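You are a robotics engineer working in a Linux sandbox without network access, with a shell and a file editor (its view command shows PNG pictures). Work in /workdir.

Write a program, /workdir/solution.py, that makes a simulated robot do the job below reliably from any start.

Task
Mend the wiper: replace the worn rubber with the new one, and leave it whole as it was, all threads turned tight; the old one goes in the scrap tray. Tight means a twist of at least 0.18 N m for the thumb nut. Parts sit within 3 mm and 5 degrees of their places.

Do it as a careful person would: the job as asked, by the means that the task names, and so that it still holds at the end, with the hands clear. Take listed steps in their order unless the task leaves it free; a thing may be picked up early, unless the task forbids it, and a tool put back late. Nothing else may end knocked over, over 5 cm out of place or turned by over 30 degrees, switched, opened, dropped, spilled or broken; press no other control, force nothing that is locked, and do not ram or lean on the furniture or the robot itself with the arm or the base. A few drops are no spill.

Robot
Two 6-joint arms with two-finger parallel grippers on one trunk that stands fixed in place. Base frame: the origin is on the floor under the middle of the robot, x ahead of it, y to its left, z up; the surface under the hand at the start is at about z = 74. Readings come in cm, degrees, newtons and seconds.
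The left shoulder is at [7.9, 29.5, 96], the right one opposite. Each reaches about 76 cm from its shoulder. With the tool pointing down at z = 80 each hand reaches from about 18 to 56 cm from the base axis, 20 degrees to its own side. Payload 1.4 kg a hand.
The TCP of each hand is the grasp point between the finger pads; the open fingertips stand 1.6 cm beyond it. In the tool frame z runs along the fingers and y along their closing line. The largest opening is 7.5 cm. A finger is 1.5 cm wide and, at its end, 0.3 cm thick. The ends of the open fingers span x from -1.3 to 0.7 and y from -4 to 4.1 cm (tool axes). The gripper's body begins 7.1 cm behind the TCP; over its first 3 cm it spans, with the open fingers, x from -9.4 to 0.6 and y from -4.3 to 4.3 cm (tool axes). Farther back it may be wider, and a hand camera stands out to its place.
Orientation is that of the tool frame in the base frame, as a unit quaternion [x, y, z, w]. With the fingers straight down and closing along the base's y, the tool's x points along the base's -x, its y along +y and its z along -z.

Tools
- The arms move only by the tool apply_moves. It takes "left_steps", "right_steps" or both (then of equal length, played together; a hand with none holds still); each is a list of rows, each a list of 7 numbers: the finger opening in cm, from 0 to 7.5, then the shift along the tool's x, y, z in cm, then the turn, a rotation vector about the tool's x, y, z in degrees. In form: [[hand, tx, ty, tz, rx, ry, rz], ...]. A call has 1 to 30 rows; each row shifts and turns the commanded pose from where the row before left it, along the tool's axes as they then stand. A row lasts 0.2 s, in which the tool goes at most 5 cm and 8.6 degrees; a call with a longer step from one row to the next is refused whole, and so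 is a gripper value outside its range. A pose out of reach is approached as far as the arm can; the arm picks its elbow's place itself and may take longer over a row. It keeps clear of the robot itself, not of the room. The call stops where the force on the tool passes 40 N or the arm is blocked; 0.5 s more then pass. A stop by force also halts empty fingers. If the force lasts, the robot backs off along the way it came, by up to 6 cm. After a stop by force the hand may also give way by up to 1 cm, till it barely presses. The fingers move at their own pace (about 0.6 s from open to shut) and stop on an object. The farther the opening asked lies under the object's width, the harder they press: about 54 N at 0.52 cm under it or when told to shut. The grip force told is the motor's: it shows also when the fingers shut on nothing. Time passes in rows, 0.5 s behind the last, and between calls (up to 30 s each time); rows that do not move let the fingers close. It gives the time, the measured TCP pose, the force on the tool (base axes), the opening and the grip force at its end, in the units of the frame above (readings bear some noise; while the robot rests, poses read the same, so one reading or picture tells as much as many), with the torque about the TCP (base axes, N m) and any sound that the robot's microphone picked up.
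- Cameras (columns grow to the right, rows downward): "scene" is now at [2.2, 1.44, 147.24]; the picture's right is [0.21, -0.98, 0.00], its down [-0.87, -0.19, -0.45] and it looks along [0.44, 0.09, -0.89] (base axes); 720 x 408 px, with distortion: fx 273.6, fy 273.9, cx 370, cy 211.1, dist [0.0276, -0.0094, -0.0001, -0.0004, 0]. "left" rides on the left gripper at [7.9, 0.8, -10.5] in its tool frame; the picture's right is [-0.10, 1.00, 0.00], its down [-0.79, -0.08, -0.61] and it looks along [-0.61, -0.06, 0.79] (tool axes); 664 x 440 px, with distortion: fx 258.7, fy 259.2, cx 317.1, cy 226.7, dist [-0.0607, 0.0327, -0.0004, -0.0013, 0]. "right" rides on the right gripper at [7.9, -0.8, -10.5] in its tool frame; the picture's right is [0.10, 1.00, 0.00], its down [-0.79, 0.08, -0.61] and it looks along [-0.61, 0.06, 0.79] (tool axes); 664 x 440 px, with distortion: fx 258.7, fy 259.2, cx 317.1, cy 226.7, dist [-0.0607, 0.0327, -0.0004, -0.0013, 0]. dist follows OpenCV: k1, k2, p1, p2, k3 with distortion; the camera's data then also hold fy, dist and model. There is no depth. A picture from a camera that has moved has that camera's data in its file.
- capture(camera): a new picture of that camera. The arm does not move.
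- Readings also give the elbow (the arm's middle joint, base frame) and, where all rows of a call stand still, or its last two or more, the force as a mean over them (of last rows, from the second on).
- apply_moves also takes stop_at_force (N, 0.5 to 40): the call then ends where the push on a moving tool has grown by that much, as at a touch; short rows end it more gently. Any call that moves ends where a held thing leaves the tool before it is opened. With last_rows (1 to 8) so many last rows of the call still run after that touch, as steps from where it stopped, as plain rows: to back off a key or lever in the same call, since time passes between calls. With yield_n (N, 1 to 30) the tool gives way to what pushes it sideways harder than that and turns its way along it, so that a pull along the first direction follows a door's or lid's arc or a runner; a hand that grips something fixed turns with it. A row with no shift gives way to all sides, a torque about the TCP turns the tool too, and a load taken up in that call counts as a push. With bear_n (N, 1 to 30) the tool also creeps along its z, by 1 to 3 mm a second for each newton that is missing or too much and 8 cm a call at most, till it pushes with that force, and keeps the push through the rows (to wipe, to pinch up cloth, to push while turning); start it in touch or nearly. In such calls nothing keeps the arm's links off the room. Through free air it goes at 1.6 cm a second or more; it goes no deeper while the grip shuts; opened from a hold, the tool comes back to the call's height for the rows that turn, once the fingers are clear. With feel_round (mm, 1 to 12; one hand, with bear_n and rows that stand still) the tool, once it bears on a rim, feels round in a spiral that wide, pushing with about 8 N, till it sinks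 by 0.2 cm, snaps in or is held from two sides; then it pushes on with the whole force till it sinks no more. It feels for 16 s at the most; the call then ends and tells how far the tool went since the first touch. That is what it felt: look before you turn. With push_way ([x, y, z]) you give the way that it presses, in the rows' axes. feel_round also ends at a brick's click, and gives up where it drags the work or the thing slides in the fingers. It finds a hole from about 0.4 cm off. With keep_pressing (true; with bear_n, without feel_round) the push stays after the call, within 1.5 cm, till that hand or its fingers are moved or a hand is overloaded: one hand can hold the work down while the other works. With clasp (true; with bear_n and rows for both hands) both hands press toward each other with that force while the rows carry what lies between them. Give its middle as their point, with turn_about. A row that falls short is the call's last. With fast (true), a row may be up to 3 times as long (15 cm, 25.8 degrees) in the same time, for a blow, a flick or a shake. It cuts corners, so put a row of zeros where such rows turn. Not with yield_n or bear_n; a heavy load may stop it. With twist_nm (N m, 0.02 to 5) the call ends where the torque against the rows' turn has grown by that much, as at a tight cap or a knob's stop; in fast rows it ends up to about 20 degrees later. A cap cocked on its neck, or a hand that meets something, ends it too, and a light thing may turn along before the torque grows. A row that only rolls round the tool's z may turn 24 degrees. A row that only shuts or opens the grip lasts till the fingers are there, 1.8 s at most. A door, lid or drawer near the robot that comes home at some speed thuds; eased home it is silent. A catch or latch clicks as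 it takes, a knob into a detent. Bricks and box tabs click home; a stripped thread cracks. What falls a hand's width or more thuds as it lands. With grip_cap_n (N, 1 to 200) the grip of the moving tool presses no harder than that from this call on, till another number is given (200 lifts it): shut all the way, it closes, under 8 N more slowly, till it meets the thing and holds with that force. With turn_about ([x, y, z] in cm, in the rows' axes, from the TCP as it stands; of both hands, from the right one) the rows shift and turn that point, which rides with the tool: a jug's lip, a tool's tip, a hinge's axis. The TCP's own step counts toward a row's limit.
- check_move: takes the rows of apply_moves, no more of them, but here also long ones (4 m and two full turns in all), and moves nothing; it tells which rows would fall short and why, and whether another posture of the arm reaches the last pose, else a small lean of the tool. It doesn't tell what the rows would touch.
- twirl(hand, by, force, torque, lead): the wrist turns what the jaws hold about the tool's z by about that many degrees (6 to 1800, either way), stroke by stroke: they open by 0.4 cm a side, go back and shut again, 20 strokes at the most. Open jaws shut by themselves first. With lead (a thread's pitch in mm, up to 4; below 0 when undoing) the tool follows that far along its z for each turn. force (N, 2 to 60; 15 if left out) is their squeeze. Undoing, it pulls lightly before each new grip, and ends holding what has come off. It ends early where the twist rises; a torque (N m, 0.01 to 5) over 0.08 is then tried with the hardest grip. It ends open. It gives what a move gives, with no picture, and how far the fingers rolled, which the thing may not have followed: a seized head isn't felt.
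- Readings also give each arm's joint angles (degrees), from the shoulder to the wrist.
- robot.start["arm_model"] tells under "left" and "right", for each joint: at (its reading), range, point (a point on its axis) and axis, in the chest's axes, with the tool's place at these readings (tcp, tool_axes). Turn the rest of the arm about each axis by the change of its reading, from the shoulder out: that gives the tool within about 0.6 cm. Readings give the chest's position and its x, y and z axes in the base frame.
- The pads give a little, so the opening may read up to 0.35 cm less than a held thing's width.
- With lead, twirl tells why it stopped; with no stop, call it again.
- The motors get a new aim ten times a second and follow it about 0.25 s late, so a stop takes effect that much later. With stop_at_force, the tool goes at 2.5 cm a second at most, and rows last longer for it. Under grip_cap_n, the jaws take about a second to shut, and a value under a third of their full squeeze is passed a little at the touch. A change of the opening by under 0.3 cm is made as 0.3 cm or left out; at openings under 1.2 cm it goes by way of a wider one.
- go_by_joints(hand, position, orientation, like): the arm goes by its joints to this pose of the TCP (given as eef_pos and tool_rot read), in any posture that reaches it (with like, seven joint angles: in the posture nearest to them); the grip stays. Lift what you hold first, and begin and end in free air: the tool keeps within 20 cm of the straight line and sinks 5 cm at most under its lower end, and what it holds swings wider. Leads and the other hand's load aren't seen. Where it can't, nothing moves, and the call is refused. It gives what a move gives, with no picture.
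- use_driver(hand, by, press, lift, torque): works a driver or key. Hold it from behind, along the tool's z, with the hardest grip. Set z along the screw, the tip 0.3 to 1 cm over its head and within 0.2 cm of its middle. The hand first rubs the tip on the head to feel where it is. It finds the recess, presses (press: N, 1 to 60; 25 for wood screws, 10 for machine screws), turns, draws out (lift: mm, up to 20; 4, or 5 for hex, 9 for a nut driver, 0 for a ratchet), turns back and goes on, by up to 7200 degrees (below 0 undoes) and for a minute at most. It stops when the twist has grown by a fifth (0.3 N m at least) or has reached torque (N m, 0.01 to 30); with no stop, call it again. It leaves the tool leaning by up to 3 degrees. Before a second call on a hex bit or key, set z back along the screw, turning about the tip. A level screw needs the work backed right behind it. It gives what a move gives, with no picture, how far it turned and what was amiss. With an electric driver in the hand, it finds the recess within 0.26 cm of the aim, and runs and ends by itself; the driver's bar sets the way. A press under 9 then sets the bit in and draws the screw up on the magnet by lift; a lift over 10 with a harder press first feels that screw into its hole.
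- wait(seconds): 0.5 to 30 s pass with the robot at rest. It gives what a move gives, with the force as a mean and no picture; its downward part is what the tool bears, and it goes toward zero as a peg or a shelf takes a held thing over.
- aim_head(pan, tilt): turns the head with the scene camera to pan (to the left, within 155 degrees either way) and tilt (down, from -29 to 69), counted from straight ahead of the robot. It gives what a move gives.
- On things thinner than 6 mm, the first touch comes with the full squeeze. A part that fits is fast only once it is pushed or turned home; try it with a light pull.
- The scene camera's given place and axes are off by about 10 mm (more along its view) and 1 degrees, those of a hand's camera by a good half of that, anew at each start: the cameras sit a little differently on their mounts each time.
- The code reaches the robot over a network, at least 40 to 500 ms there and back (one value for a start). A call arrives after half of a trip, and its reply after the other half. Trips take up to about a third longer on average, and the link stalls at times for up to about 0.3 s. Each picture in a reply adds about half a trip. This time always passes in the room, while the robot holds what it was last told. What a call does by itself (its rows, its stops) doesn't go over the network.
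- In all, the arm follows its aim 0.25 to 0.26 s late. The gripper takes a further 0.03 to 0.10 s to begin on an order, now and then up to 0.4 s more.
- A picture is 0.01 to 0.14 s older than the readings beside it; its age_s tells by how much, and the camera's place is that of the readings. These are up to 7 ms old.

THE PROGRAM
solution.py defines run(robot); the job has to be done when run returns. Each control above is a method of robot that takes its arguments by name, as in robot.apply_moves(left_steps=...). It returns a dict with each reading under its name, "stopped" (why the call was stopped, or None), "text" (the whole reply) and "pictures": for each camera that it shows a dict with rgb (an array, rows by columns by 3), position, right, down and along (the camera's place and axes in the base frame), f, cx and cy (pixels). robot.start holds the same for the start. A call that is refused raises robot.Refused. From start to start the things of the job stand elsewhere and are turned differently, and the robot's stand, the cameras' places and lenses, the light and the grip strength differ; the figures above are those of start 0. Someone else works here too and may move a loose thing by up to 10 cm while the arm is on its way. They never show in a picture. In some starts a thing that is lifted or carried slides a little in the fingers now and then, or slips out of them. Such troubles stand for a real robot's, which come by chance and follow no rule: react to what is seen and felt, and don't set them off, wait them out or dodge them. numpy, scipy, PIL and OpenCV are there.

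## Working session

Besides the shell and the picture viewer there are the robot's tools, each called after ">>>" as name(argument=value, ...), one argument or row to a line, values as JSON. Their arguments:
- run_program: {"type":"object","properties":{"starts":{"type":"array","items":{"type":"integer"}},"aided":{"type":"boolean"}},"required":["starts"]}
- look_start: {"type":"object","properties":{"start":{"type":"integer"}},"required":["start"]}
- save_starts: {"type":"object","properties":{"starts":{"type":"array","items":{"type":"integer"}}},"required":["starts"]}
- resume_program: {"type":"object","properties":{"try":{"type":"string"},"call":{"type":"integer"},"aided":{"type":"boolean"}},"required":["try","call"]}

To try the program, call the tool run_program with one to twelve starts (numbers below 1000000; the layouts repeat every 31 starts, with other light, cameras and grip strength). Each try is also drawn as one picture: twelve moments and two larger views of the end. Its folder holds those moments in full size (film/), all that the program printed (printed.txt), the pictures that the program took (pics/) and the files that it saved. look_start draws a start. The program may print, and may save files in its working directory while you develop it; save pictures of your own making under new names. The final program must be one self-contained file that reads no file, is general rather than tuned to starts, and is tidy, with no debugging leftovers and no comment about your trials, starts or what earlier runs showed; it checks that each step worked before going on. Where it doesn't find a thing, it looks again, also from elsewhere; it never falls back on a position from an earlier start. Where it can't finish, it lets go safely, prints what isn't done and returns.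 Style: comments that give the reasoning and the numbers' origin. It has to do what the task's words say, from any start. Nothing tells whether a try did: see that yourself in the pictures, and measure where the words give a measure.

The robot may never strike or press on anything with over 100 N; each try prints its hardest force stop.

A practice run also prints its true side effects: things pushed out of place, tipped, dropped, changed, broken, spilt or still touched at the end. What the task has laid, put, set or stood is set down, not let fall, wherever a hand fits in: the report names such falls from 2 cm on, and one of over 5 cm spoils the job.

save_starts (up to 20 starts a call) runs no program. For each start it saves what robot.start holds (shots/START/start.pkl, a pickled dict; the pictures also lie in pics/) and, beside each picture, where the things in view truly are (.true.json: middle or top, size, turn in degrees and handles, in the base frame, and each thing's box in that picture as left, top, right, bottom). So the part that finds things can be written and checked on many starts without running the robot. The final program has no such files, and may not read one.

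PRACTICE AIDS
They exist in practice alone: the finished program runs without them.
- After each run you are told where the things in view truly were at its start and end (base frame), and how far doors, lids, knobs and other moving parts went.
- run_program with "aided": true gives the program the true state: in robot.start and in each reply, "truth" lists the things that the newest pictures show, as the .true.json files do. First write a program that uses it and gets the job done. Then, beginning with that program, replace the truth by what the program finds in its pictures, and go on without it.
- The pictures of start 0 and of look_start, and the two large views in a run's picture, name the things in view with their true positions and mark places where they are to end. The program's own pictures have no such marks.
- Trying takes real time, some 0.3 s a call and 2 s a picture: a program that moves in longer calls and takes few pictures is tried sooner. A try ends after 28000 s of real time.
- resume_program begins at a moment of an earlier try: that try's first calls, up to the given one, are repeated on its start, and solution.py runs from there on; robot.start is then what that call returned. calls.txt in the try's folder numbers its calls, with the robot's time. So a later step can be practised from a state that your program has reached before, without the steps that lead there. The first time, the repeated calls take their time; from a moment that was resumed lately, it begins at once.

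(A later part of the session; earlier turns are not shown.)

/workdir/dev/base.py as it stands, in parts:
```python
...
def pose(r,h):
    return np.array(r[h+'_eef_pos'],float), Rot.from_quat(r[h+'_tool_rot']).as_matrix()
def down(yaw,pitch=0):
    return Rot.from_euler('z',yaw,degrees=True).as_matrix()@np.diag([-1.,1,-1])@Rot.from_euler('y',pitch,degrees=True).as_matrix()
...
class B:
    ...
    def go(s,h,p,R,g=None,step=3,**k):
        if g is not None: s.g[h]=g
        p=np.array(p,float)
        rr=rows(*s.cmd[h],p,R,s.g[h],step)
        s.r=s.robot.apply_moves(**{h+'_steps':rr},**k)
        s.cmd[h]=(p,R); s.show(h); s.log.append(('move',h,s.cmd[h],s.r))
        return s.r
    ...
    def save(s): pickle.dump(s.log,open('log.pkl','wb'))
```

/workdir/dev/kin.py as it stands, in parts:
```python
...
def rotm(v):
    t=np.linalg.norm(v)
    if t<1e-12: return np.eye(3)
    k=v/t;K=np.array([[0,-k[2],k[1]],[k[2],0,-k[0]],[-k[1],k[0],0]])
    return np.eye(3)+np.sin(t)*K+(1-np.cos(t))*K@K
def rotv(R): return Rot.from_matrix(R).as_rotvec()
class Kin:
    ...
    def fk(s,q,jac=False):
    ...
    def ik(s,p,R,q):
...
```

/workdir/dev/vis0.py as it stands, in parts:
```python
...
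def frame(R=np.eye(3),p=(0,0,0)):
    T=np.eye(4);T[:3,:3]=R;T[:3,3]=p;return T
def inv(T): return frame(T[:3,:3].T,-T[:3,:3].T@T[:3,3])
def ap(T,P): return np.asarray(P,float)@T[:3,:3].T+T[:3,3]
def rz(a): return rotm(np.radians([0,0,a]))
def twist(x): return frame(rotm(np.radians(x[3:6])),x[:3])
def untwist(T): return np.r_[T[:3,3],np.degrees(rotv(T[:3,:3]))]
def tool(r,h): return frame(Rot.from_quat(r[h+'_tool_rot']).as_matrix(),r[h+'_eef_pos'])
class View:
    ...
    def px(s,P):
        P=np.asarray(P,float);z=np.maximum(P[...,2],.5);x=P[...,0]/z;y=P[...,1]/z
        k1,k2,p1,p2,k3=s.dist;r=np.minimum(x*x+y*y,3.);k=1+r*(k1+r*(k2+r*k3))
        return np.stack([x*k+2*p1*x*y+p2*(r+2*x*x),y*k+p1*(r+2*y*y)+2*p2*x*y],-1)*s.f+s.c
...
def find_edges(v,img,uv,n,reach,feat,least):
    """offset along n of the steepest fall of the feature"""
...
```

View /tmp/m.png

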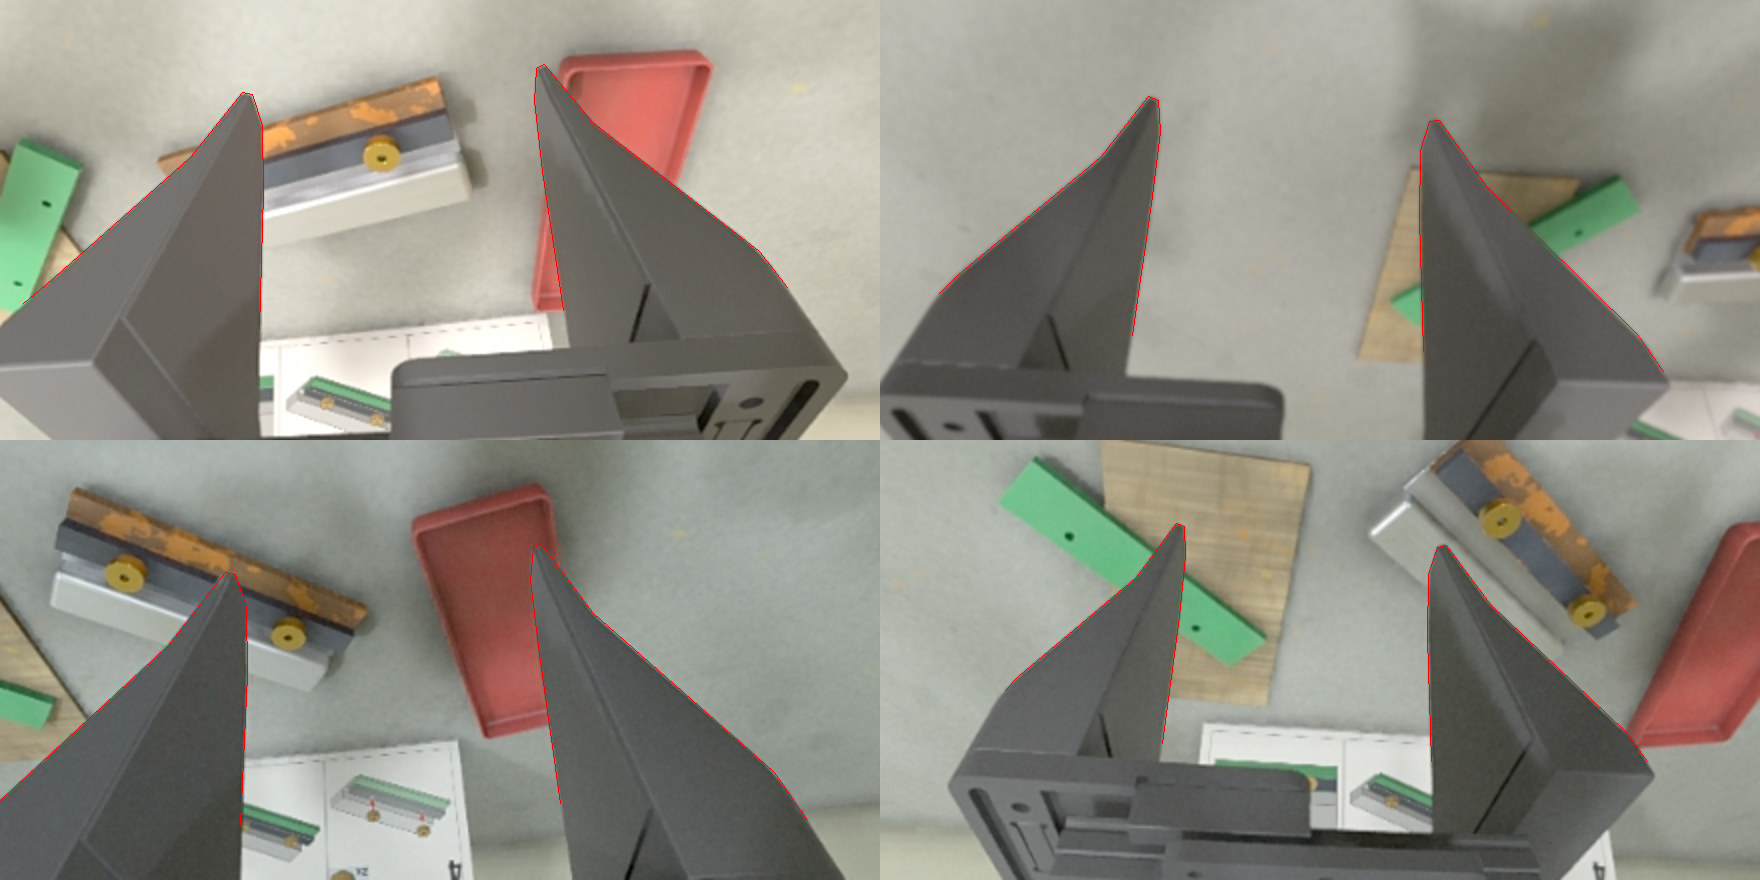

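```bash
cd /workdir; cat > dev/fingerfit2.py <<'E'
import sys; sys.path.insert(0,'dev')
from vis0 import *; import pickle
np.set_printoptions(suppress=True,linewidth=200,precision=3)
_,X=pickle.load(open('dev/finger.pkl','rb'))
V=[];T0=[]
for s in range(40):
    d=pickle.load(open(f'shots/{s}/start.pkl','rb'))
    for h in('left','right'):
        v=View(d['pictures'][h]);v.k=len(T0);v.wd=d[h+'_gripper_width'];V.append(v);T0.append(inv(v.T)@tool(d,h))
L=pickle.load(open('runs/004_start10/log.pkl','rb'))
for e in L:
    if e[0]=='cap' and 1<e[3]['right_gripper_width']<7:
        for rep in range(3):
            v=View(e[2]['pictures']['right']);v.k=21;v.wd=e[3]['right_gripper_width'];V.append(v);print(v.wd)
for h in(0,1):
    m=twist(np.mean([untwist(t) for t in T0[h::2]],0));print(untwist(inv(m)))
    for k in range(h,80,2): T0[k]=m
F=np.array([[-3.7,0,-2.85],[-1.7,0,.17],[-.45,0,1.6],[.5,.05,1.65],[.65,.22,1.55],[.75,.63,-1.35],[1.05,1.92,-5.15],[1.25,1.85,-5.8]])
NS=[10,6,4,2,8,10,4]
def samples(F,wd):
    P=[];D=[];S=[]
    for sg in (1,-1):
        f=(F+[0,wd/2,0])*[1,sg,1]
        for a,b,n in zip(f[:-1],f[1:],NS):
            t=np.linspace(.15,.85,n)[:,None] if n>2 else np.array([[.4],[.6]])
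            P.append(a+t*(b-a));D.append(np.tile(b-a,(n,1)));S+=[sg]*n
    return np.vstack(P),np.vstack(D),np.array(S)
def proj(v,T,P,D,S):
    uv=v.px(ap(T,P));t=v.px(ap(T,P+.01*D))-uv;t/=np.linalg.norm(t,axis=1)[:,None]
    return uv,np.c_[t[:,1],-t[:,0]]*S[:,None]
free=np.ones_like(F,bool);Fi=F.copy();sd=np.full(F.shape,.5);sd[:3,1]=.1
for it,reach in enumerate([5,3,3,2,2,2,2,2,2]):
    nf=free.sum();N=len(T0)
    H=np.zeros((nf+6*N,)*2);g=np.zeros(nf+6*N);res=[]
    for v in V:
        k=v.k;P,D,S=samples(F,v.wd)
        T=twist(X[k])@T0[k];uv,n=proj(v,T,P,D,S)
        d,ok,b=find_edges(v,v.img,uv,n,reach,-np.ones(3)/3,4)
        Jm=[]
        for j in np.argwhere(free):
            G=F.copy();G[tuple(j)]+=1e-3;Jm.append(((v.px(ap(T,samples(G,v.wd)[0]))-uv)*n).sum(1)/1e-3)
        for j in range(6):
            x=X[k].copy();x[j]+=1e-3;Jm.append(((v.px(ap(twist(x)@T0[k],P))-uv)*n).sum(1)/1e-3)
        Jm=np.array(Jm).T;sg=max(.3,reach/6);w=ok/(1+(d/sg)**2)/.3**2
        ix=np.r_[np.arange(nf),nf+6*k+np.arange(6)]
        H[np.ix_(ix,ix)]+=Jm.T@(Jm*w[:,None]);g[ix]+=Jm.T@(w*d);res.append(np.where(ok,d,np.nan))
    pw=np.r_[1/sd[free]**2,np.tile(1/np.array([.3,.3,.6,.45,.45,.45])**2,N)]
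    H+=np.diag(pw);g-=pw*np.r_[(F-Fi)[free],X.ravel()]
    dx=np.linalg.solve(H,g);F[free]+=dx[:nf];X+=dx[nf:].reshape(-1,6)
print(it,np.nanmedian(np.abs(res)),np.isnan(res).mean())
print(F.round(3).tolist());print(X[::2].mean(0),X[::2].std(0),X[1::2].mean(0),X[1::2].std(0),X.min(0),X.max(0),sep='\n')
print(np.nanmedian(res,0).round(1));print(np.nanmedian(np.abs(res),1).round(1)[-8:])
print(np.sqrt(np.diag(np.linalg.inv(H)))[:nf].reshape(-1,3).T)
pickle.dump((F,X,T0),open('dev/finger2.pkl','wb'))
E
time python3 dev/fingerfit2.py
```

```text
4.0
4.0
4.0
2.6
2.6
2.6
[  7.914   0.776 -10.531 -28.45  -31.379  91.754]
[  7.922  -0.777 -10.476 -30.573 -27.734  81.098]
8 0.08632708403926051 0.059989429175475686
[[-3.985, 0.172, -2.331], [-1.758, 0.02, 0.128], [-0.465, 0.013, 1.537], [0.544, 0.022, 1.565], [0.637, 0.265, 1.556], [0.623, 0.763, -1.161], [0.62, 2.295, -4.808], [1.159, 2.04, -5.897]]
[ 0.023  0.027 -0.151 -0.006 -0.018 -0.083]
[0.373 0.289 0.721 0.338 0.266 0.42 ]
[ 0.018 -0.026  0.182  0.03  -0.264 -0.169]
[0.302 0.325 0.573 0.362 0.322 0.351]
[-0.665 -0.665 -1.402 -0.743 -0.91  -1.091]
[0.842 0.722 1.417 1.216 0.479 0.906]
[ 0.   0.   0.   0.   0.1  0.   0.   0.   0.   0.  -0.   0.  -0.  -0.   0.   0.   0.   0.   0.1 -0.  -0.  -0.   0.   0.   0.   0.   0.   0.   0.  -0.   0.   0.   0.   0.  -0.   0.   0.   0.  -0.
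 -0.  -0.   0.1  0.1 -0.  -0.  -0.1 -0.   0.   0.  -0.   0.  -0.  -0.   0.  -0.   0.  -0.   0.   0.  -0.   0.  -0.   0.  -0.   0.   0.   0.   0.  -0.  -0.  -0.  -0.  -0.1 -0.  -0.   0.  -0.  -0.
 -0.  -0.  -0.  -0.  -0.   0.  -0.   0.1  0.1 -0.2]
[0.1 0.1 0.1 0.1 0.1 0.1 0.1 0.1]
[[0.33  0.055 0.049 0.049 0.048 0.048 0.048 0.22 ]
 [0.023 0.004 0.004 0.006 0.005 0.005 0.01  0.105]
 [0.364 0.063 0.056 0.057 0.057 0.055 0.056 0.438]]
real	0m5.218s
user	0m5.191s
sys	0m0.276s
```

```bash
cd /workdir; cat > dev/vis1.py <<'E'
from vis0 import *
FINGER=np.array([[-3.985,.172,-2.331],[-1.758,.02,.128],[-.465,.013,1.537],[.544,.022,1.565],[.637,.265,1.556],[.623,.763,-1.161],[.62,2.295,-4.808]])
RUB=(np.array([-11,-3.25,.6]),np.array([11,1.25,1.5]))
BAR=(np.array([-11,-1.1,1.5]),np.array([11,1.1,2.5]))
GRIP=(np.array([-11,3.7,0]),np.array([11,7.6,3]))
ORANGE=np.array([1,0,-1.]);DARK=np.array([-1,0,.6]);YEL=np.array([.3,.7,-1]);GREEN=np.array([-1,1,0.])
def line(a,b,out,feat,step=.5):
    a=np.array(a,float);b=np.array(b,float);n=max(2,int(np.linalg.norm(b-a)/step))
    P=a+np.linspace(.25/np.linalg.norm(b-a),1-.25/np.linalg.norm(b-a),n)[:,None]*(b-a)
    return np.c_[P,np.tile(np.r_[b-a,out,feat],(n,1))]
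def ring(c,r,feat,n=24):
    a=np.arange(n)*2*np.pi/n;o=np.c_[np.cos(a),np.sin(a),0*a]
    return np.c_[c+r*o,-o[:,1],o[:,0],0*a,o,np.tile(feat,(n,1))]
def box_edges(box,eye,feat,top=False):
    lo,hi=box;B=np.array(box);out=[]
    for i in range(3):
        j,k=(i+1)%3,(i+2)%3
        for sj in(0,1):
            for sk in(0,1):
                a=lo.copy();a[j]=B[sj,j];a[k]=B[sk,k];b=a.copy();b[i]=hi[i]
                vj=(eye[j]-a[j])*(2*sj-1)>0;vk=(eye[k]-a[k])*(2*sk-1)>0
                o=np.zeros(3);o[j]=2*sj-1;o[k]=2*sk-1
                if top:
                    if i!=2 and a[2]==hi[2]: o[2]=0;out.append(line(a,b,o,feat))
                elif vj!=vk: out.append(line(a,b,o,feat))
    return np.vstack(out)
def hidden(P,eye,box):
    d=eye-P;d=np.where(np.abs(d)<1e-9,1e-9,d)
    t=np.stack([(box[0]-P)/d,(box[1]-P)/d]);a=t.min(0).max(1);b=t.max(0).min(1)
    return (b>a+1e-4)&(b>.01)&(a<1)
def hand_mask(v,Tct,wd,grow=3):
    m=np.zeros((v.h,v.w),np.uint8)
    for sg in(1,-1):
        F=np.vstack([[-8,0,-4],FINGER,[.6,3,-6.5],[.6,-wd/2,-6.5],[-8,-wd/2,-6.5]])
        uv=v.px(ap(Tct,(F+[0,wd/2,0])*[1,sg,1]));cv2.fillPoly(m,[uv.round().astype(np.int32)],1)
    m[int(v.px(ap(Tct,[0.6,0,-5.8]))[1]):]=1
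    return cv2.dilate(m,np.ones((2*grow+1,)*2,np.uint8))
def edge_terms(v,T,E,reach,mask,least=3):
    Pc=ap(T,E[:,:3]);uv=v.px(Pc)
    ok=(Pc[:,2]>2)&(uv>4).all(1)&(uv<[v.w-5,v.h-5]).all(1)
    if mask is not None: ok[ok]=mask[uv[ok,1].astype(int),uv[ok,0].astype(int)]==0
    E=E[ok];uv=uv[ok]
    if len(E)==0: return E,uv,uv,uv[:,0],uv[:,0]>0
    t=v.px(ap(T,E[:,:3]+.001*E[:,3:6]))-uv;t/=np.linalg.norm(t,axis=1)[:,None]+1e-12
    n=np.c_[t[:,1],-t[:,0]];n*=np.where((n*(v.px(ap(T,E[:,:3]+.01*E[:,6:9]))-uv)).sum(1)<0,-1,1)[:,None]
    d,good,b=find_edges(v,v.img,uv,n,reach,E[:,9:12],least)
    return E,uv,n,d,good
def fit(v,pose_of,x,sd,edges_of,mask,reaches=(10,7,5,3,2,2,1.5),x0=None):
    x=np.array(x,float);x0=x.copy() if x0 is None else x0;W=np.diag(1/np.array(sd,float)**2)
    for reach in reaches:
        T=pose_of(x);E,uv,n,d,good=edge_terms(v,T,edges_of(inv(T)[:3,3]),reach,mask)
        Jm=np.array([((v.px(ap(pose_of(x+e),E[:,:3]))-uv)*n).sum(1)/1e-3 for e in np.eye(len(x))*1e-3]).T
        dx=np.zeros(len(x));sg=max(.4,reach/4)
        for _ in range(4):
            w=good/(1+((d-Jm@dx)/sg)**2)/max(.7,sg)**2
            H=Jm.T@(Jm*w[:,None])+W;dx=np.linalg.solve(H,Jm.T@(w*d)+W@(x0-x))
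        x+=dx
    r=d-Jm@dx
    return x,dict(uv=uv,n=n,d=d,r=r,good=good,E=E,H=H,share=(good&(np.abs(r)<.8)).mean() if len(r) else 0)
def overlay(v,infos,s=3,pad=15,box=None):
    from PIL import Image,ImageDraw
    U=np.vstack([i['uv'] for i in infos])
    if box is None: box=(*(U.min(0)-pad).astype(int),*(U.max(0)+pad).astype(int))
    im=Image.fromarray(v.rgb).crop(box).resize(((box[2]-box[0])*s,(box[3]-box[1])*s),Image.BICUBIC);dr=ImageDraw.Draw(im)
    for i in infos:
        for u,n,d,r,g in zip(i['uv'],i['n'],i['d'],i['r'],i['good']):
            a=(u+n*(d-r)+.5-box[:2])*s;b=(u+n*d+.5-box[:2])*s
            if g: dr.line([tuple(a),tuple(b)],fill='magenta')
            dr.ellipse([a[0]-1,a[1]-1,a[0]+1,a[1]+1],fill='cyan' if g and abs(r)<.8 else 'red')
    return im
def chroma(v):
    L=np.log(cv2.GaussianBlur(v.img,(0,0),.8)+6);a=L[...,0]-L[...,1];b=L[...,2]-L[...,1]
    return a-np.median(a),b-np.median(b[:v.h//2])
E
cat > /tmp/w.py <<'E'
import sys; sys.path.insert(0,'dev')
from vis1 import *; import pickle
from kin import *
np.set_printoptions(suppress=True,linewidth=200,precision=2)
F,X,T0=pickle.load(open('dev/finger2.pkl','rb'))
L=pickle.load(open('runs/004_start10/log.pkl','rb'))
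Tct=twist(X[21])@T0[21]
W=frame(rz(-90),[37.7,-1.1,74])
NB=[(np.array([s-1.3,-1.3,2.5]),np.array([s+1.3,1.3,4])) for s in(-6,6)]
def edges(eye):
    r=box_edges(RUB,eye,ORANGE,top=True);r=r[r[:,1]<-1.3];b=box_edges(BAR,eye,DARK)
    E=np.vstack([r,b]);h=hidden(E[:,:3],eye,BAR)|hidden(E[:,:3],eye,GRIP)
    for n in NB: h|=hidden(E[:,:3],eye,n)
    o=[E[~h]]
    for s in(-6,6):
        t=ring([s,0,4],1.27,YEL);f=((eye-t[:,:3])*t[:,6:9]).sum(1)<0;o.append(t[f])
        o.append(ring([s,0,4],.3,-YEL,8))
    return np.vstack(o)
ims=[];out=[]
for e in L:
    if e[0]!='cap':continue
    v=View(e[2]['pictures']['right']);r=e[3];Tr=tool(r,'right')
    mask=hand_mask(v,Tct,r['right_gripper_width'])
    po=lambda x:Tct@inv(frame(rotm(np.radians(x[3:]))@Tr[:3,:3],Tr[:3,3]+x[:3]))@W
    best=None
    for dx in(-1,0,1):
      for dy in(-1,0,1):
        x,i=fit(v,po,[dx,dy,0,0,0,0],[1,1,1,4,4,4],edges,mask,x0=np.zeros(6))
        if best is None or i['share']>best[1]['share']:best=x,i
    x,i=best
    print(x,'sd',np.sqrt(np.diag(np.linalg.inv(i['H']))),'%.2f'%i['share'],np.array(r['right_joint angles'])[J].round())
    ims.append(overlay(v,[i]))
from PIL import Image
M=Image.new('RGB',(2000,1100))
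for k,p in zip((1,5,9,6,8),((0,0),(0,350),(0,700),(1200,0),(1300,560))):M.paste(ims[k],p)
M.save('/tmp/m.png')
E
time python3 /tmp/w.py
```

```text
[ 0.76  0.5   0.2  -0.35 -0.76  2.84] sd [0.18 0.1  0.05 0.34 0.72 0.17] 0.82 [42. 37. 72. 71. 90. 41.]
[ 0.19  0.62  0.02 -0.48 -1.17  3.04] sd [0.09 0.05 0.02 0.24 0.56 0.12] 0.81 [39. 47. 67. 67. 90. 40.]
[ 0.24  0.67 -0.03 -0.5  -1.06  2.94] sd [0.09 0.05 0.03 0.24 0.56 0.11] 0.83 [39. 47. 67. 67. 90. 39.]
[ 0.25  0.67 -0.03 -0.68 -1.18  3.01] sd [0.09 0.05 0.02 0.23 0.54 0.11] 0.82 [39. 47. 67. 67. 90. 39.]
[ 0.29  0.68 -0.04 -0.52 -1.15  2.86] sd [0.09 0.05 0.02 0.24 0.53 0.11] 0.83 [39. 47. 67. 66. 90. 39.]
[ 0.06  0.51  0.01 -0.94 -2.04  2.86] sd [0.05 0.02 0.04 0.16 0.49 0.09] 0.89 [32. 43. 84. 56. 90. 34.]
[ 0.41  0.68  0.36 -0.56 -2.32  2.67] sd [0.05 0.03 0.06 0.2  0.4  0.07] 0.83 [ 40.  40.  86.  56.  90. -48.]
[ 0.39  1.    0.25 -0.29 -2.42  3.13] sd [0.04 0.04 0.05 0.32 0.3  0.1 ] 0.87 [ 47.  48.  68.  62.  90. -44.]
[ 0.54  1.16 -0.45  0.25  0.37  1.86] sd [0.05 0.04 0.05 0.19 0.43 0.09] 0.82 [ 28.  25. 110.  35.  71. -57.]
[-0.16  0.58  0.46 -1.03 -3.71  2.41] sd [0.05 0.04 0.01 0.17 0.32 0.12] 0.86 [ 45.  30.  99.  31. 106.  40.]
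[-0.24  0.04  0.51 -0.64 -1.16  3.72] sd [0.04 0.11 0.03 0.23 0.31 0.49] 0.70 [ 56.  25. 122.   8. 124.  46.]
[ 0.23  0.68 -0.1  -0.54 -2.6   2.93] sd [0.04 0.02 0.03 0.15 0.37 0.06] 0.90 [37. 53. 63. 63. 91. 38.]
[ 0.21  0.6   0.02 -1.02 -1.22  2.92] sd [0.07 0.03 0.04 0.19 0.52 0.1 ] 0.85 [33. 41. 82. 59. 91. 34.]
real	0m2.778s
user	0m2.886s
sys	0m0.064s
```

View /tmp/m.png

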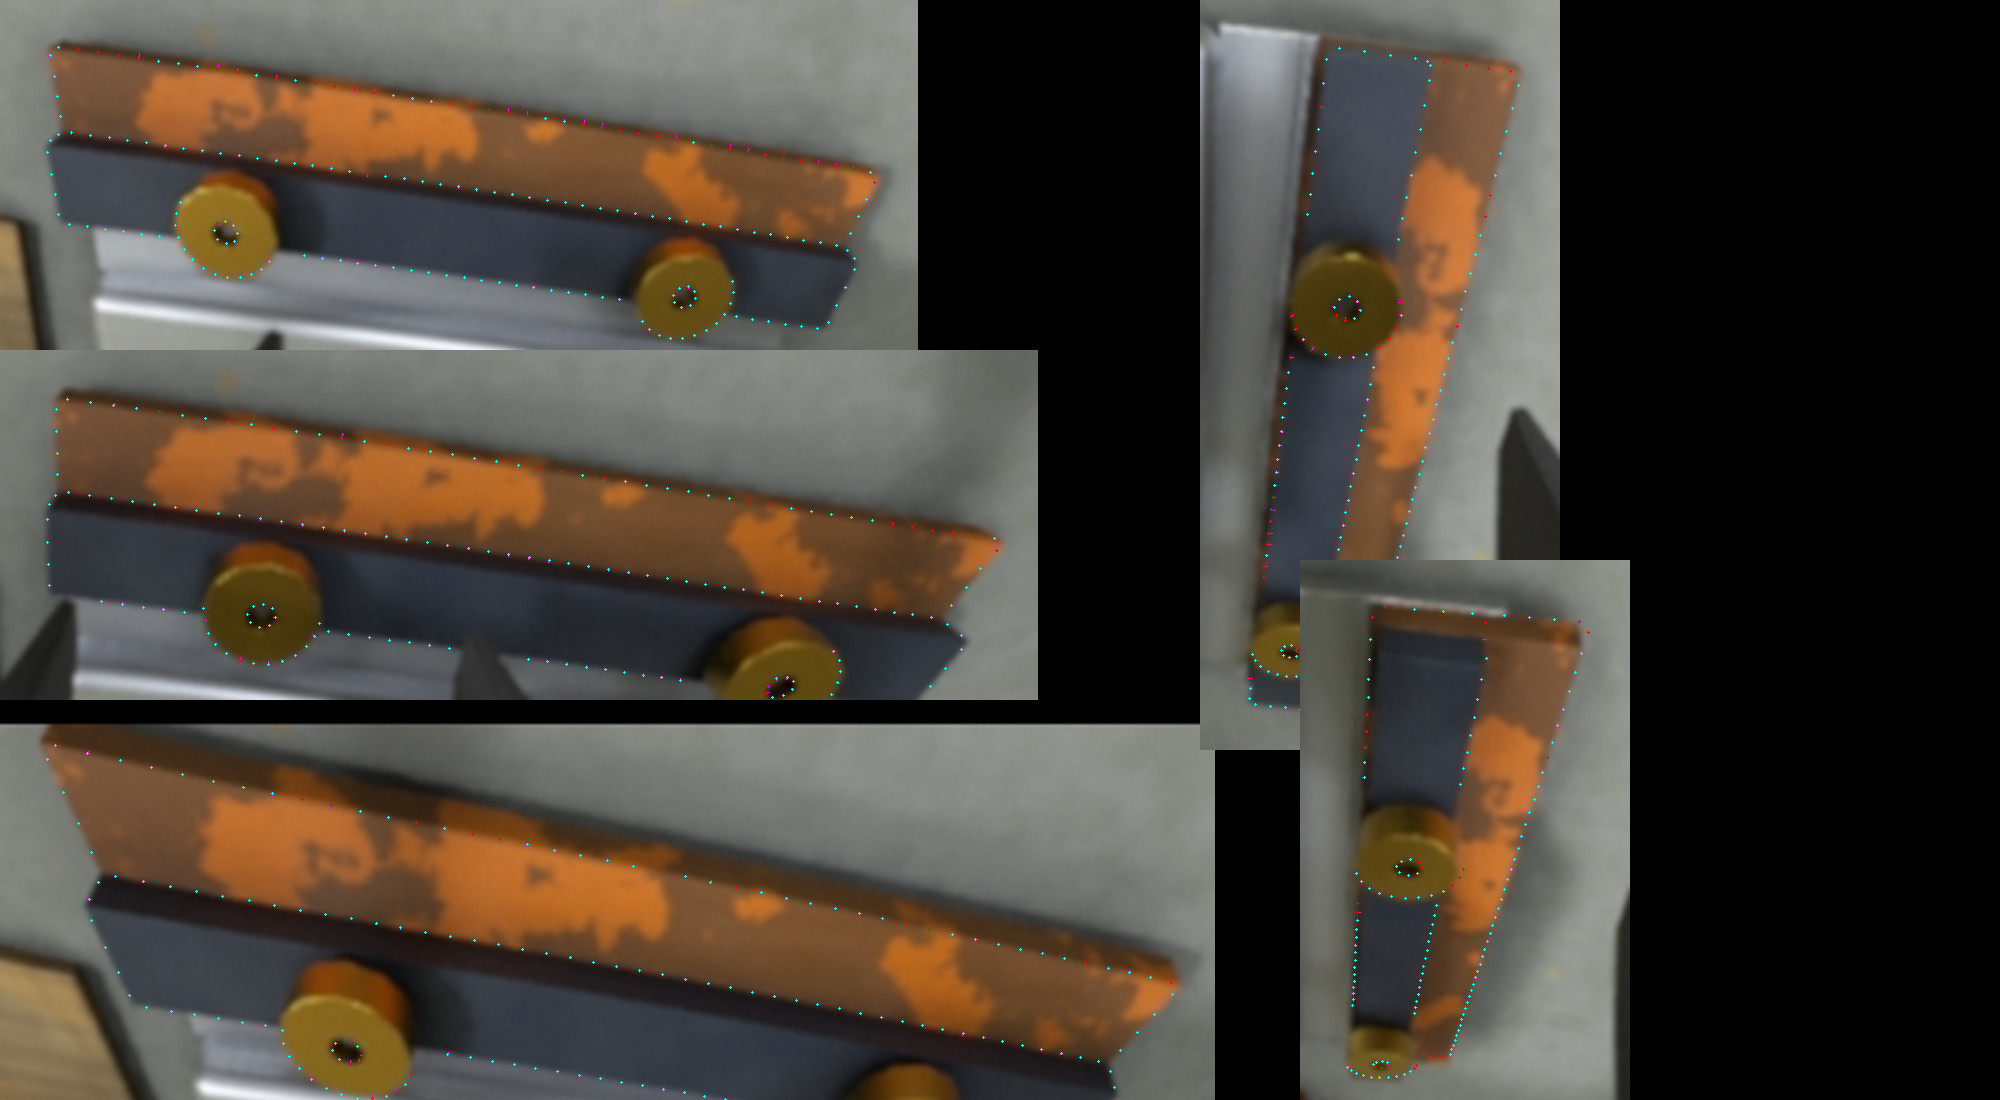

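```bash
cd /workdir && cat >> dev/base.py <<'E'
from kin import *
def jmove(b,K,h,qs,**k):
    rr=[];p,R=b.cmd[h]
    for q in qs:
        a,A=K.fk(q);rr.append([float(x) for x in [b.g[h],*(R.T@(a-p)),*np.degrees(rotv(R.T@A))]]);p,R=a,A
    b.r=b.robot.apply_moves(**{h+'_steps':rr},**k);b.cmd[h]=(p,R)
    return jread(b.r,K,h)
def jread(r,K,h):
    q=np.array(r[h+'_joint angles'])[J];p,R=pose(r,h);a,A,Jm=K.fk(q,True)
    e=np.r_[p-a,np.degrees(rotv(R@A.T))];w=np.array([100]*3+[15]*3)
    return q+np.linalg.lstsq(np.vstack([Jm*w[:,None],np.eye(6)*25]),np.r_[e*w,np.zeros(6)],rcond=None)[0]
E
cat > solution.py <<'E'
import sys; sys.path.insert(0,'/workdir/dev')
from base import *
def run(robot):
    b=B(robot);h='right';K=Kin(robot.start,h)
    b.go('left',[30,30,96],down(0))
    b.go(h,[42,-7,84],down(0))
    q0=K.ik(*b.cmd[h],jread(b.r,K,h));D=np.array([.5,1.8,1.4,1.,.8,.7])
    out={'ramp':[],'dith':[]};c=q0.copy()
    for s in [1]*20+[-1]*40+[1]*30:
        c=c+s*D*.1;q=jmove(b,K,h,[c]);out['ramp'].append((c,q))
    rng=np.random.default_rng(0)
    for name,amp,n,hold in (('a',2,10,1),('b',3,12,1),('c',1.8,8,2),('d',1.4,6,2)):
        E=[]
        for t in range(8):
            c=q0+rng.uniform(-1,1,6)*D*1.0
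            qs=[c+D*a*(-1)**i for i,a in enumerate(np.linspace(amp,.6,n)) for _ in range(hold)]+[c]
            E.append(jmove(b,K,h,qs)-c)
        print(name,np.mean(E,0),np.std(E,0))
    pickle.dump(out,open('log.pkl','wb'))
E
cat > /tmp/p.py <<'E'
import pickle,glob,numpy as np
from PIL import Image,ImageDraw
im=Image.new('RGB',(1800,900),'white');d=ImageDraw.Draw(im)
for k,f in enumerate(sorted(glob.glob('runs/*'))[-3:]):
  o=pickle.load(open(f+'/log.pkl','rb'))['ramp'];C=np.array([a for a,b in o]);Q=np.array([b for a,b in o])
  for j in range(6):
    ox=j*300;oy=k*300
    lo=min(Q[:,j].min(),C[:,j].min());hi=max(Q[:,j].max(),C[:,j].max())
    for A,c in((Q,'red'),(C,'blue')):
        d.line([(ox+i*3.2,oy+290-(v-lo)/(hi-lo)*270) for i,v in enumerate(A[:,j])],fill=c)
    d.text((ox,oy),'j%d range %.2f  err %.2f..%.2f'%(j,hi-lo,(C-Q)[:,j].min(),(C-Q)[:,j].max()),fill='black')
im.save('/tmp/m.png')
E
```

```text
(no output)
```

>>> run_program(
  starts=[10,1,2],
  aided=true,
)

```text
start 10: the program crashed; ended at 76 s after 93 calls; force stops 0; side effects: none; picture: runs/006_start10/film.png
truly, at the start (base frame, cm): wiper handle middle [40.7, -1.1, 75.8], turned -90.0 degrees; new rubber middle [51.9, -28.2, 75.0], turned -125.0 degrees; clamp bar middle [37.7, -1.1, 76.0], turned -90.0 degrees; thumb nut middle [37.7, 4.9, 77.2], turned -90.0 degrees; thumb nut middle [37.7, -7.1, 77.2], turned -90.0 degrees; worn rubber middle [36.7, -1.1, 75.0], turned -90.0 degrees; scrap top [53.3, 24.6, 74.4], turned -79.0 degrees; spare rubber board middle [52.0, -22.3, 74.3], turned -94.0 degrees; scrap tray middle [53.3, 24.6, 75.1], turned -79.0 degrees
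truly, at the end (base frame, cm): wiper handle middle [40.7, -1.1, 75.8], turned -90.0 degrees; new rubber middle [51.9, -28.2, 75.0], turned -125.0 degrees; clamp bar middle [37.7, -1.1, 76.0], turned -90.0 degrees; thumb nut middle [37.7, 4.9, 77.2], turned -90.0 degrees; thumb nut middle [37.7, -7.1, 77.2], turned -90.0 degrees; worn rubber middle [36.7, -1.1, 75.0], turned -90.0 degrees; scrap top [53.3, 24.6, 74.4], turned -79.0 degrees; spare rubber board middle [52.0, -22.3, 74.3], turned -94.0 degrees; scrap tray middle [53.3, 24.6, 75.1], turned -79.0 degrees; wiper leaflet middle [78.5, 2.5, 87.3], turned -90.0 degrees
 l 1.8 cmd [30. 30. 96.] err [-0.19  0.06  0.04] [0.8 0.8 1.6] F [3.4, 0.2, 1.0] [-0.01, 0.0, 0.04] None 7.5 [0.1, 3.1, 0.0, 106.0, 71.7, 90.8, 1.7]
 r 3.6 cmd [42. -7. 84.] err [-1.07 -0.29  0.39] [-0.7  0.8 -0.1] F [-5.2, -1.3, 0.2] [-0.08, 0.03, -0.05] None 7.5 [30.1, 46.9, 0.0, 69.9, 64.3, 90.2, 30.2]
Traceback (most recent call last):
  File "solution.py", line 17, in run
    E.append(jmove(b,K,h,qs)-c)
             ~~~~~^^^^^^^^^^
  File "/workdir/dev/base.py", line 37, in jmove
    b.r=b.robot.apply_moves(**{h+'_steps':rr},**k);b.cmd[h]=(p,R)
        ~~~~~~~~~~~~~~~~~~~^^^^^^^^^^^^^^^^^^^^^^^
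Refused: row 2 steps farther than a row can; nothing moved

start 1: the program crashed; ended at 85 s after 93 calls; force stops 0; side effects: none; picture: runs/006_start1/film.png
truly, at the start (base frame, cm): wiper handle middle [48.3, 5.8, 75.8], turned -80.0 degrees; new rubber middle [50.3, -21.5, 75.0], turned -43.0 degrees; clamp bar middle [45.3, 5.3, 76.0], turned -80.0 degrees; thumb nut middle [44.3, 11.2, 77.2], turned -80.0 degrees; thumb nut middle [46.3, -0.7, 77.2], turned -80.0 degrees; worn rubber middle [44.4, 5.1, 75.0], turned -80.0 degrees; scrap top [53.6, 27.9, 74.4], turned -95.0 degrees; scrap tray middle [53.6, 27.9, 75.1], turned -95.0 degrees; spare rubber board middle [54.5, -25.0, 74.3], turned -89.0 degrees
truly, at the end (base frame, cm): wiper handle middle [48.3, 5.8, 75.8], turned -80.0 degrees; new rubber middle [50.3, -21.5, 75.0], turned -43.0 degrees; clamp bar middle [45.3, 5.3, 76.0], turned -80.0 degrees; thumb nut middle [44.3, 11.2, 77.2], turned -80.0 degrees; thumb nut middle [46.3, -0.7, 77.2], turned -80.0 degrees; worn rubber middle [44.4, 5.1, 75.0], turned -80.0 degrees; scrap top [53.6, 27.9, 74.4], turned -95.0 degrees; spare rubber board middle [54.5, -25.0, 74.3], turned -89.0 degrees; scrap tray middle [53.6, 27.9, 75.1], turned -95.0 degrees; wiper leaflet middle [78.5, 2.5, 87.3], turned -90.0 degrees
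 l 1.8 cmd [30. 30. 96.] err [ 0.17  0.03 -0.18] [0.7 0.8 1.4] F [3.4, 0.9, 1.6] [0.03, -0.04, 0.03] None 7.49 [0.2, 4.0, 0.0, 105.6, 71.3, 90.7, 1.6]
 r 5.3 cmd [42. -7. 84.] err [ 0.41 -0.2   0.36] [ 1.4 -1.5  0.9] F [-4.4, -1.5, -0.5] [0.03, -0.02, 0.05] None 7.49 [29.1, 47.1, 0.0, 69.3, 61.7, 89.5, 28.1]
Traceback (most recent call last):
  File "solution.py", line 17, in run
    E.append(jmove(b,K,h,qs)-c)
             ~~~~~^^^^^^^^^^
  File "/workdir/dev/base.py", line 37, in jmove
    b.r=b.robot.apply_moves(**{h+'_steps':rr},**k);b.cmd[h]=(p,R)
        ~~~~~~~~~~~~~~~~~~~^^^^^^^^^^^^^^^^^^^^^^^
Refused: row 2 steps farther than a row can; nothing moved

start 2: the program crashed; ended at 73 s after 93 calls; force stops 0; side effects: none; picture: runs/006_start2/film.png
truly, at the start (base frame, cm): wiper handle middle [47.6, -0.8, 75.8], turned -126.0 degrees; new rubber middle [50.8, -28.1, 75.0], turned -131.0 degrees; clamp bar middle [45.1, 1.0, 76.0], turned -126.0 degrees; thumb nut middle [48.7, 5.9, 77.2], turned -126.0 degrees; thumb nut middle [41.6, -3.9, 77.2], turned -126.0 degrees; worn rubber middle [44.4, 1.5, 75.0], turned -126.0 degrees; scrap top [53.3, 23.3, 74.4], turned -78.0 degrees; spare rubber board middle [53.0, -24.0, 74.3], turned -92.0 degrees; scrap tray middle [53.3, 23.3, 75.1], turned -78.0 degrees
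truly, at the end (base frame, cm): wiper handle middle [47.6, -0.8, 75.8], turned -126.0 degrees; new rubber middle [50.8, -28.1, 75.0], turned -131.0 degrees; clamp bar middle [45.1, 1.0, 76.0], turned -126.0 degrees; thumb nut middle [48.7, 5.9, 77.2], turned -126.0 degrees; thumb nut middle [41.6, -3.9, 77.2], turned -126.0 degrees; worn rubber middle [44.4, 1.5, 75.0], turned -126.0 degrees; scrap top [53.3, 23.3, 74.4], turned -78.0 degrees; spare rubber board middle [53.0, -24.0, 74.3], turned -92.0 degrees; scrap tray middle [53.3, 23.3, 75.1], turned -78.0 degrees; wiper leaflet middle [78.5, -2.5, 87.3], turned -90.0 degrees
 l 1.8 cmd [30. 30. 96.] err [-0.08 -0.15 -0.17] [0.6 1.3 1.1] F [2.9, -0.6, 0.7] [0.0, 0.04, 0.07] None 7.5 [0.5, 3.8, 0.0, 105.8, 71.6, 90.5, 1.7]
 r 3.5 cmd [42. -7. 84.] err [-0.66 -0.52  0.32] [0.3 0.8 0.6] F [-3.9, -2.3, -0.4] [-0.02, 0.08, 0.01] None 7.5 [29.3, 47.0, 0.0, 69.9, 63.6, 89.3, 28.7]
Traceback (most recent call last):
  File "solution.py", line 17, in run
    E.append(jmove(b,K,h,qs)-c)
             ~~~~~^^^^^^^^^^
  File "/workdir/dev/base.py", line 37, in jmove
    b.r=b.robot.apply_moves(**{h+'_steps':rr},**k);b.cmd[h]=(p,R)
        ~~~~~~~~~~~~~~~~~~~^^^^^^^^^^^^^^^^^^^^^^^
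Refused: row 2 steps farther than a row can; nothing moved
```

```bash
cd /workdir; python3 /tmp/p.py
```

```text
Traceback (most recent call last):
  File "/tmp/p.py", line 5, in <module>
    o=pickle.load(open(f+'/log.pkl','rb'))['ramp'];C=np.array([a for a,b in o]);Q=np.array([b for a,b in o])
                  ~~~~^^^^^^^^^^^^^^^^^^^
FileNotFoundError: [Errno 2] No such file or directory: 'runs/006_start1/log.pkl'
```

View /tmp/m.png

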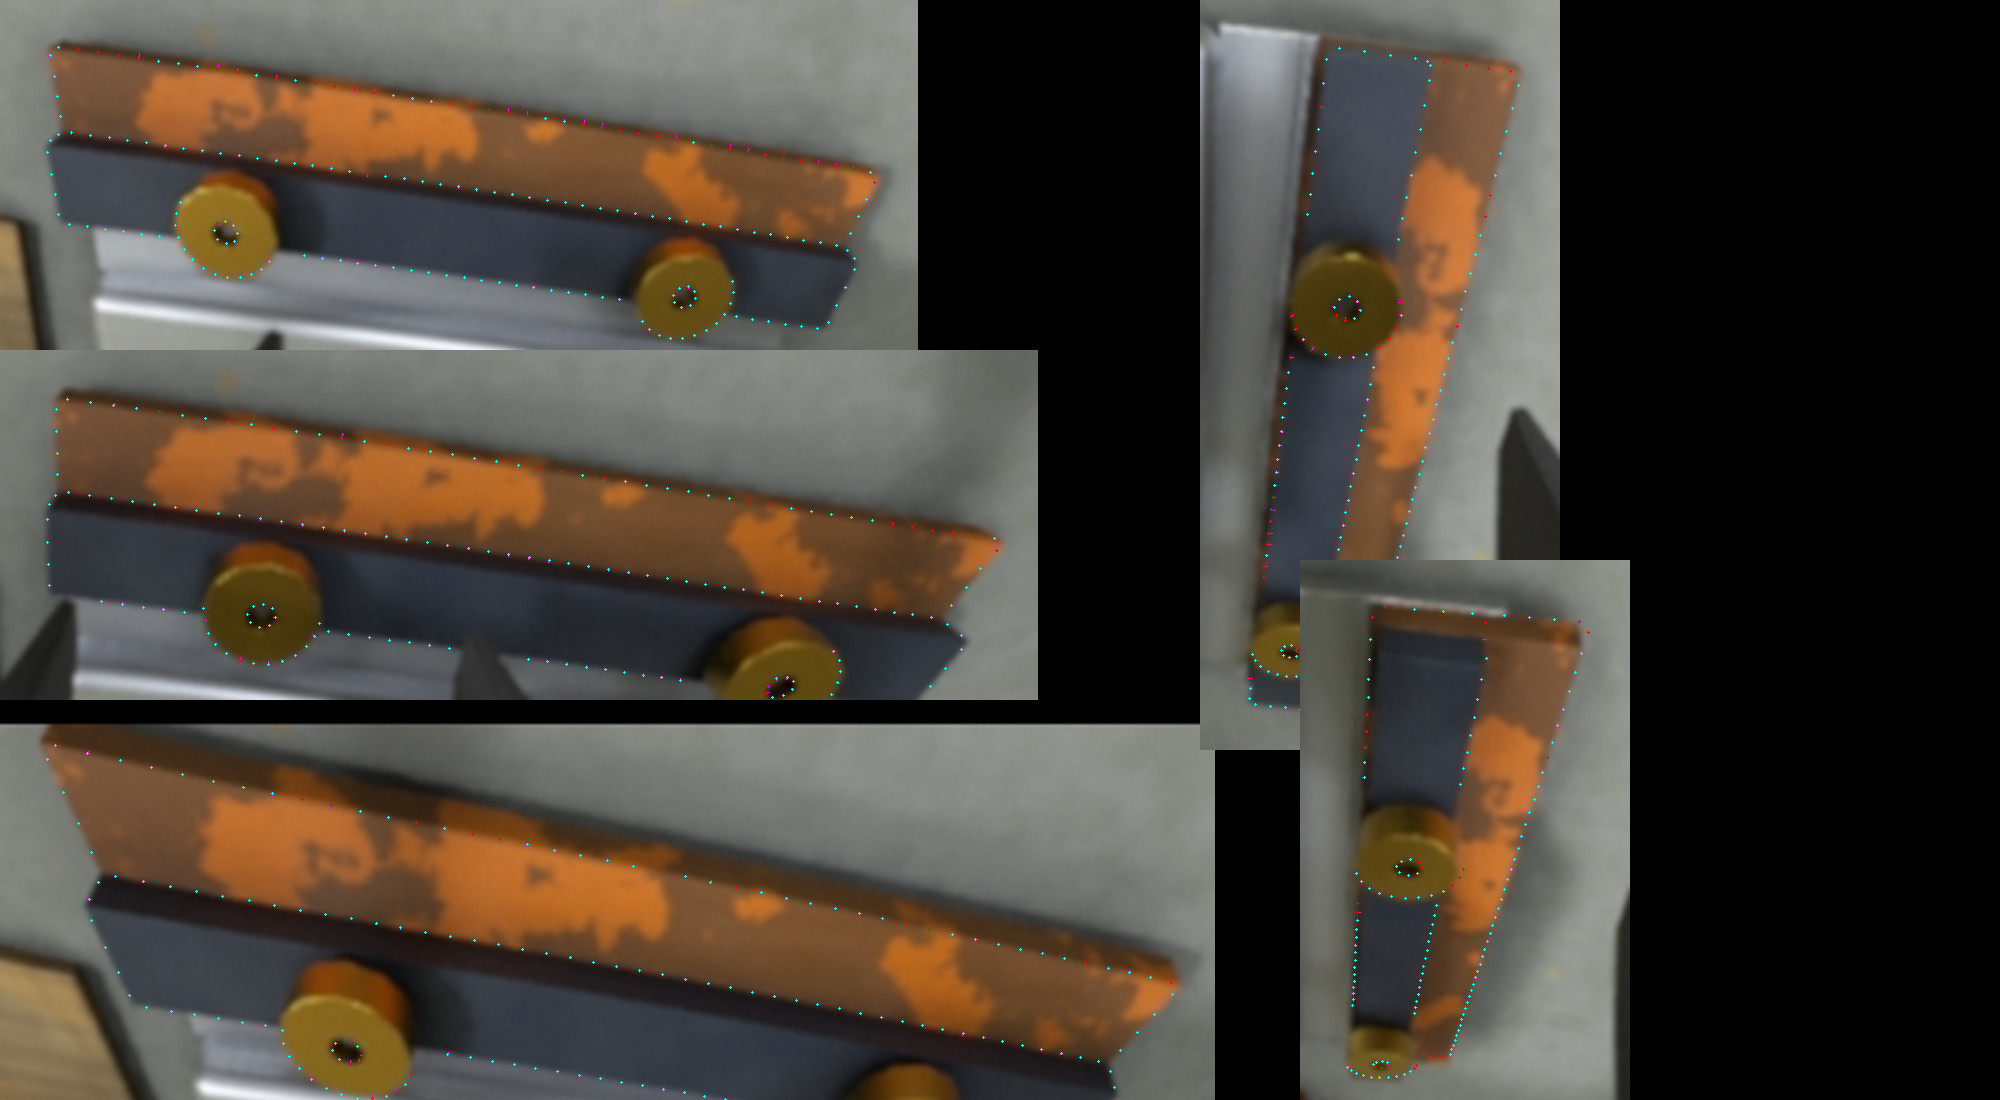

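```bash
cd /workdir; sed -i 's/E.append(jmove(b,K,h,qs)-c)/E.append(jmove(b,K,h,qs,fast=True)-c)/; s/qs=\[c+D\*a/qs=[c+D*[1,1,-1,1,1,1]*a/' solution.py
```

```text
(no output)
```

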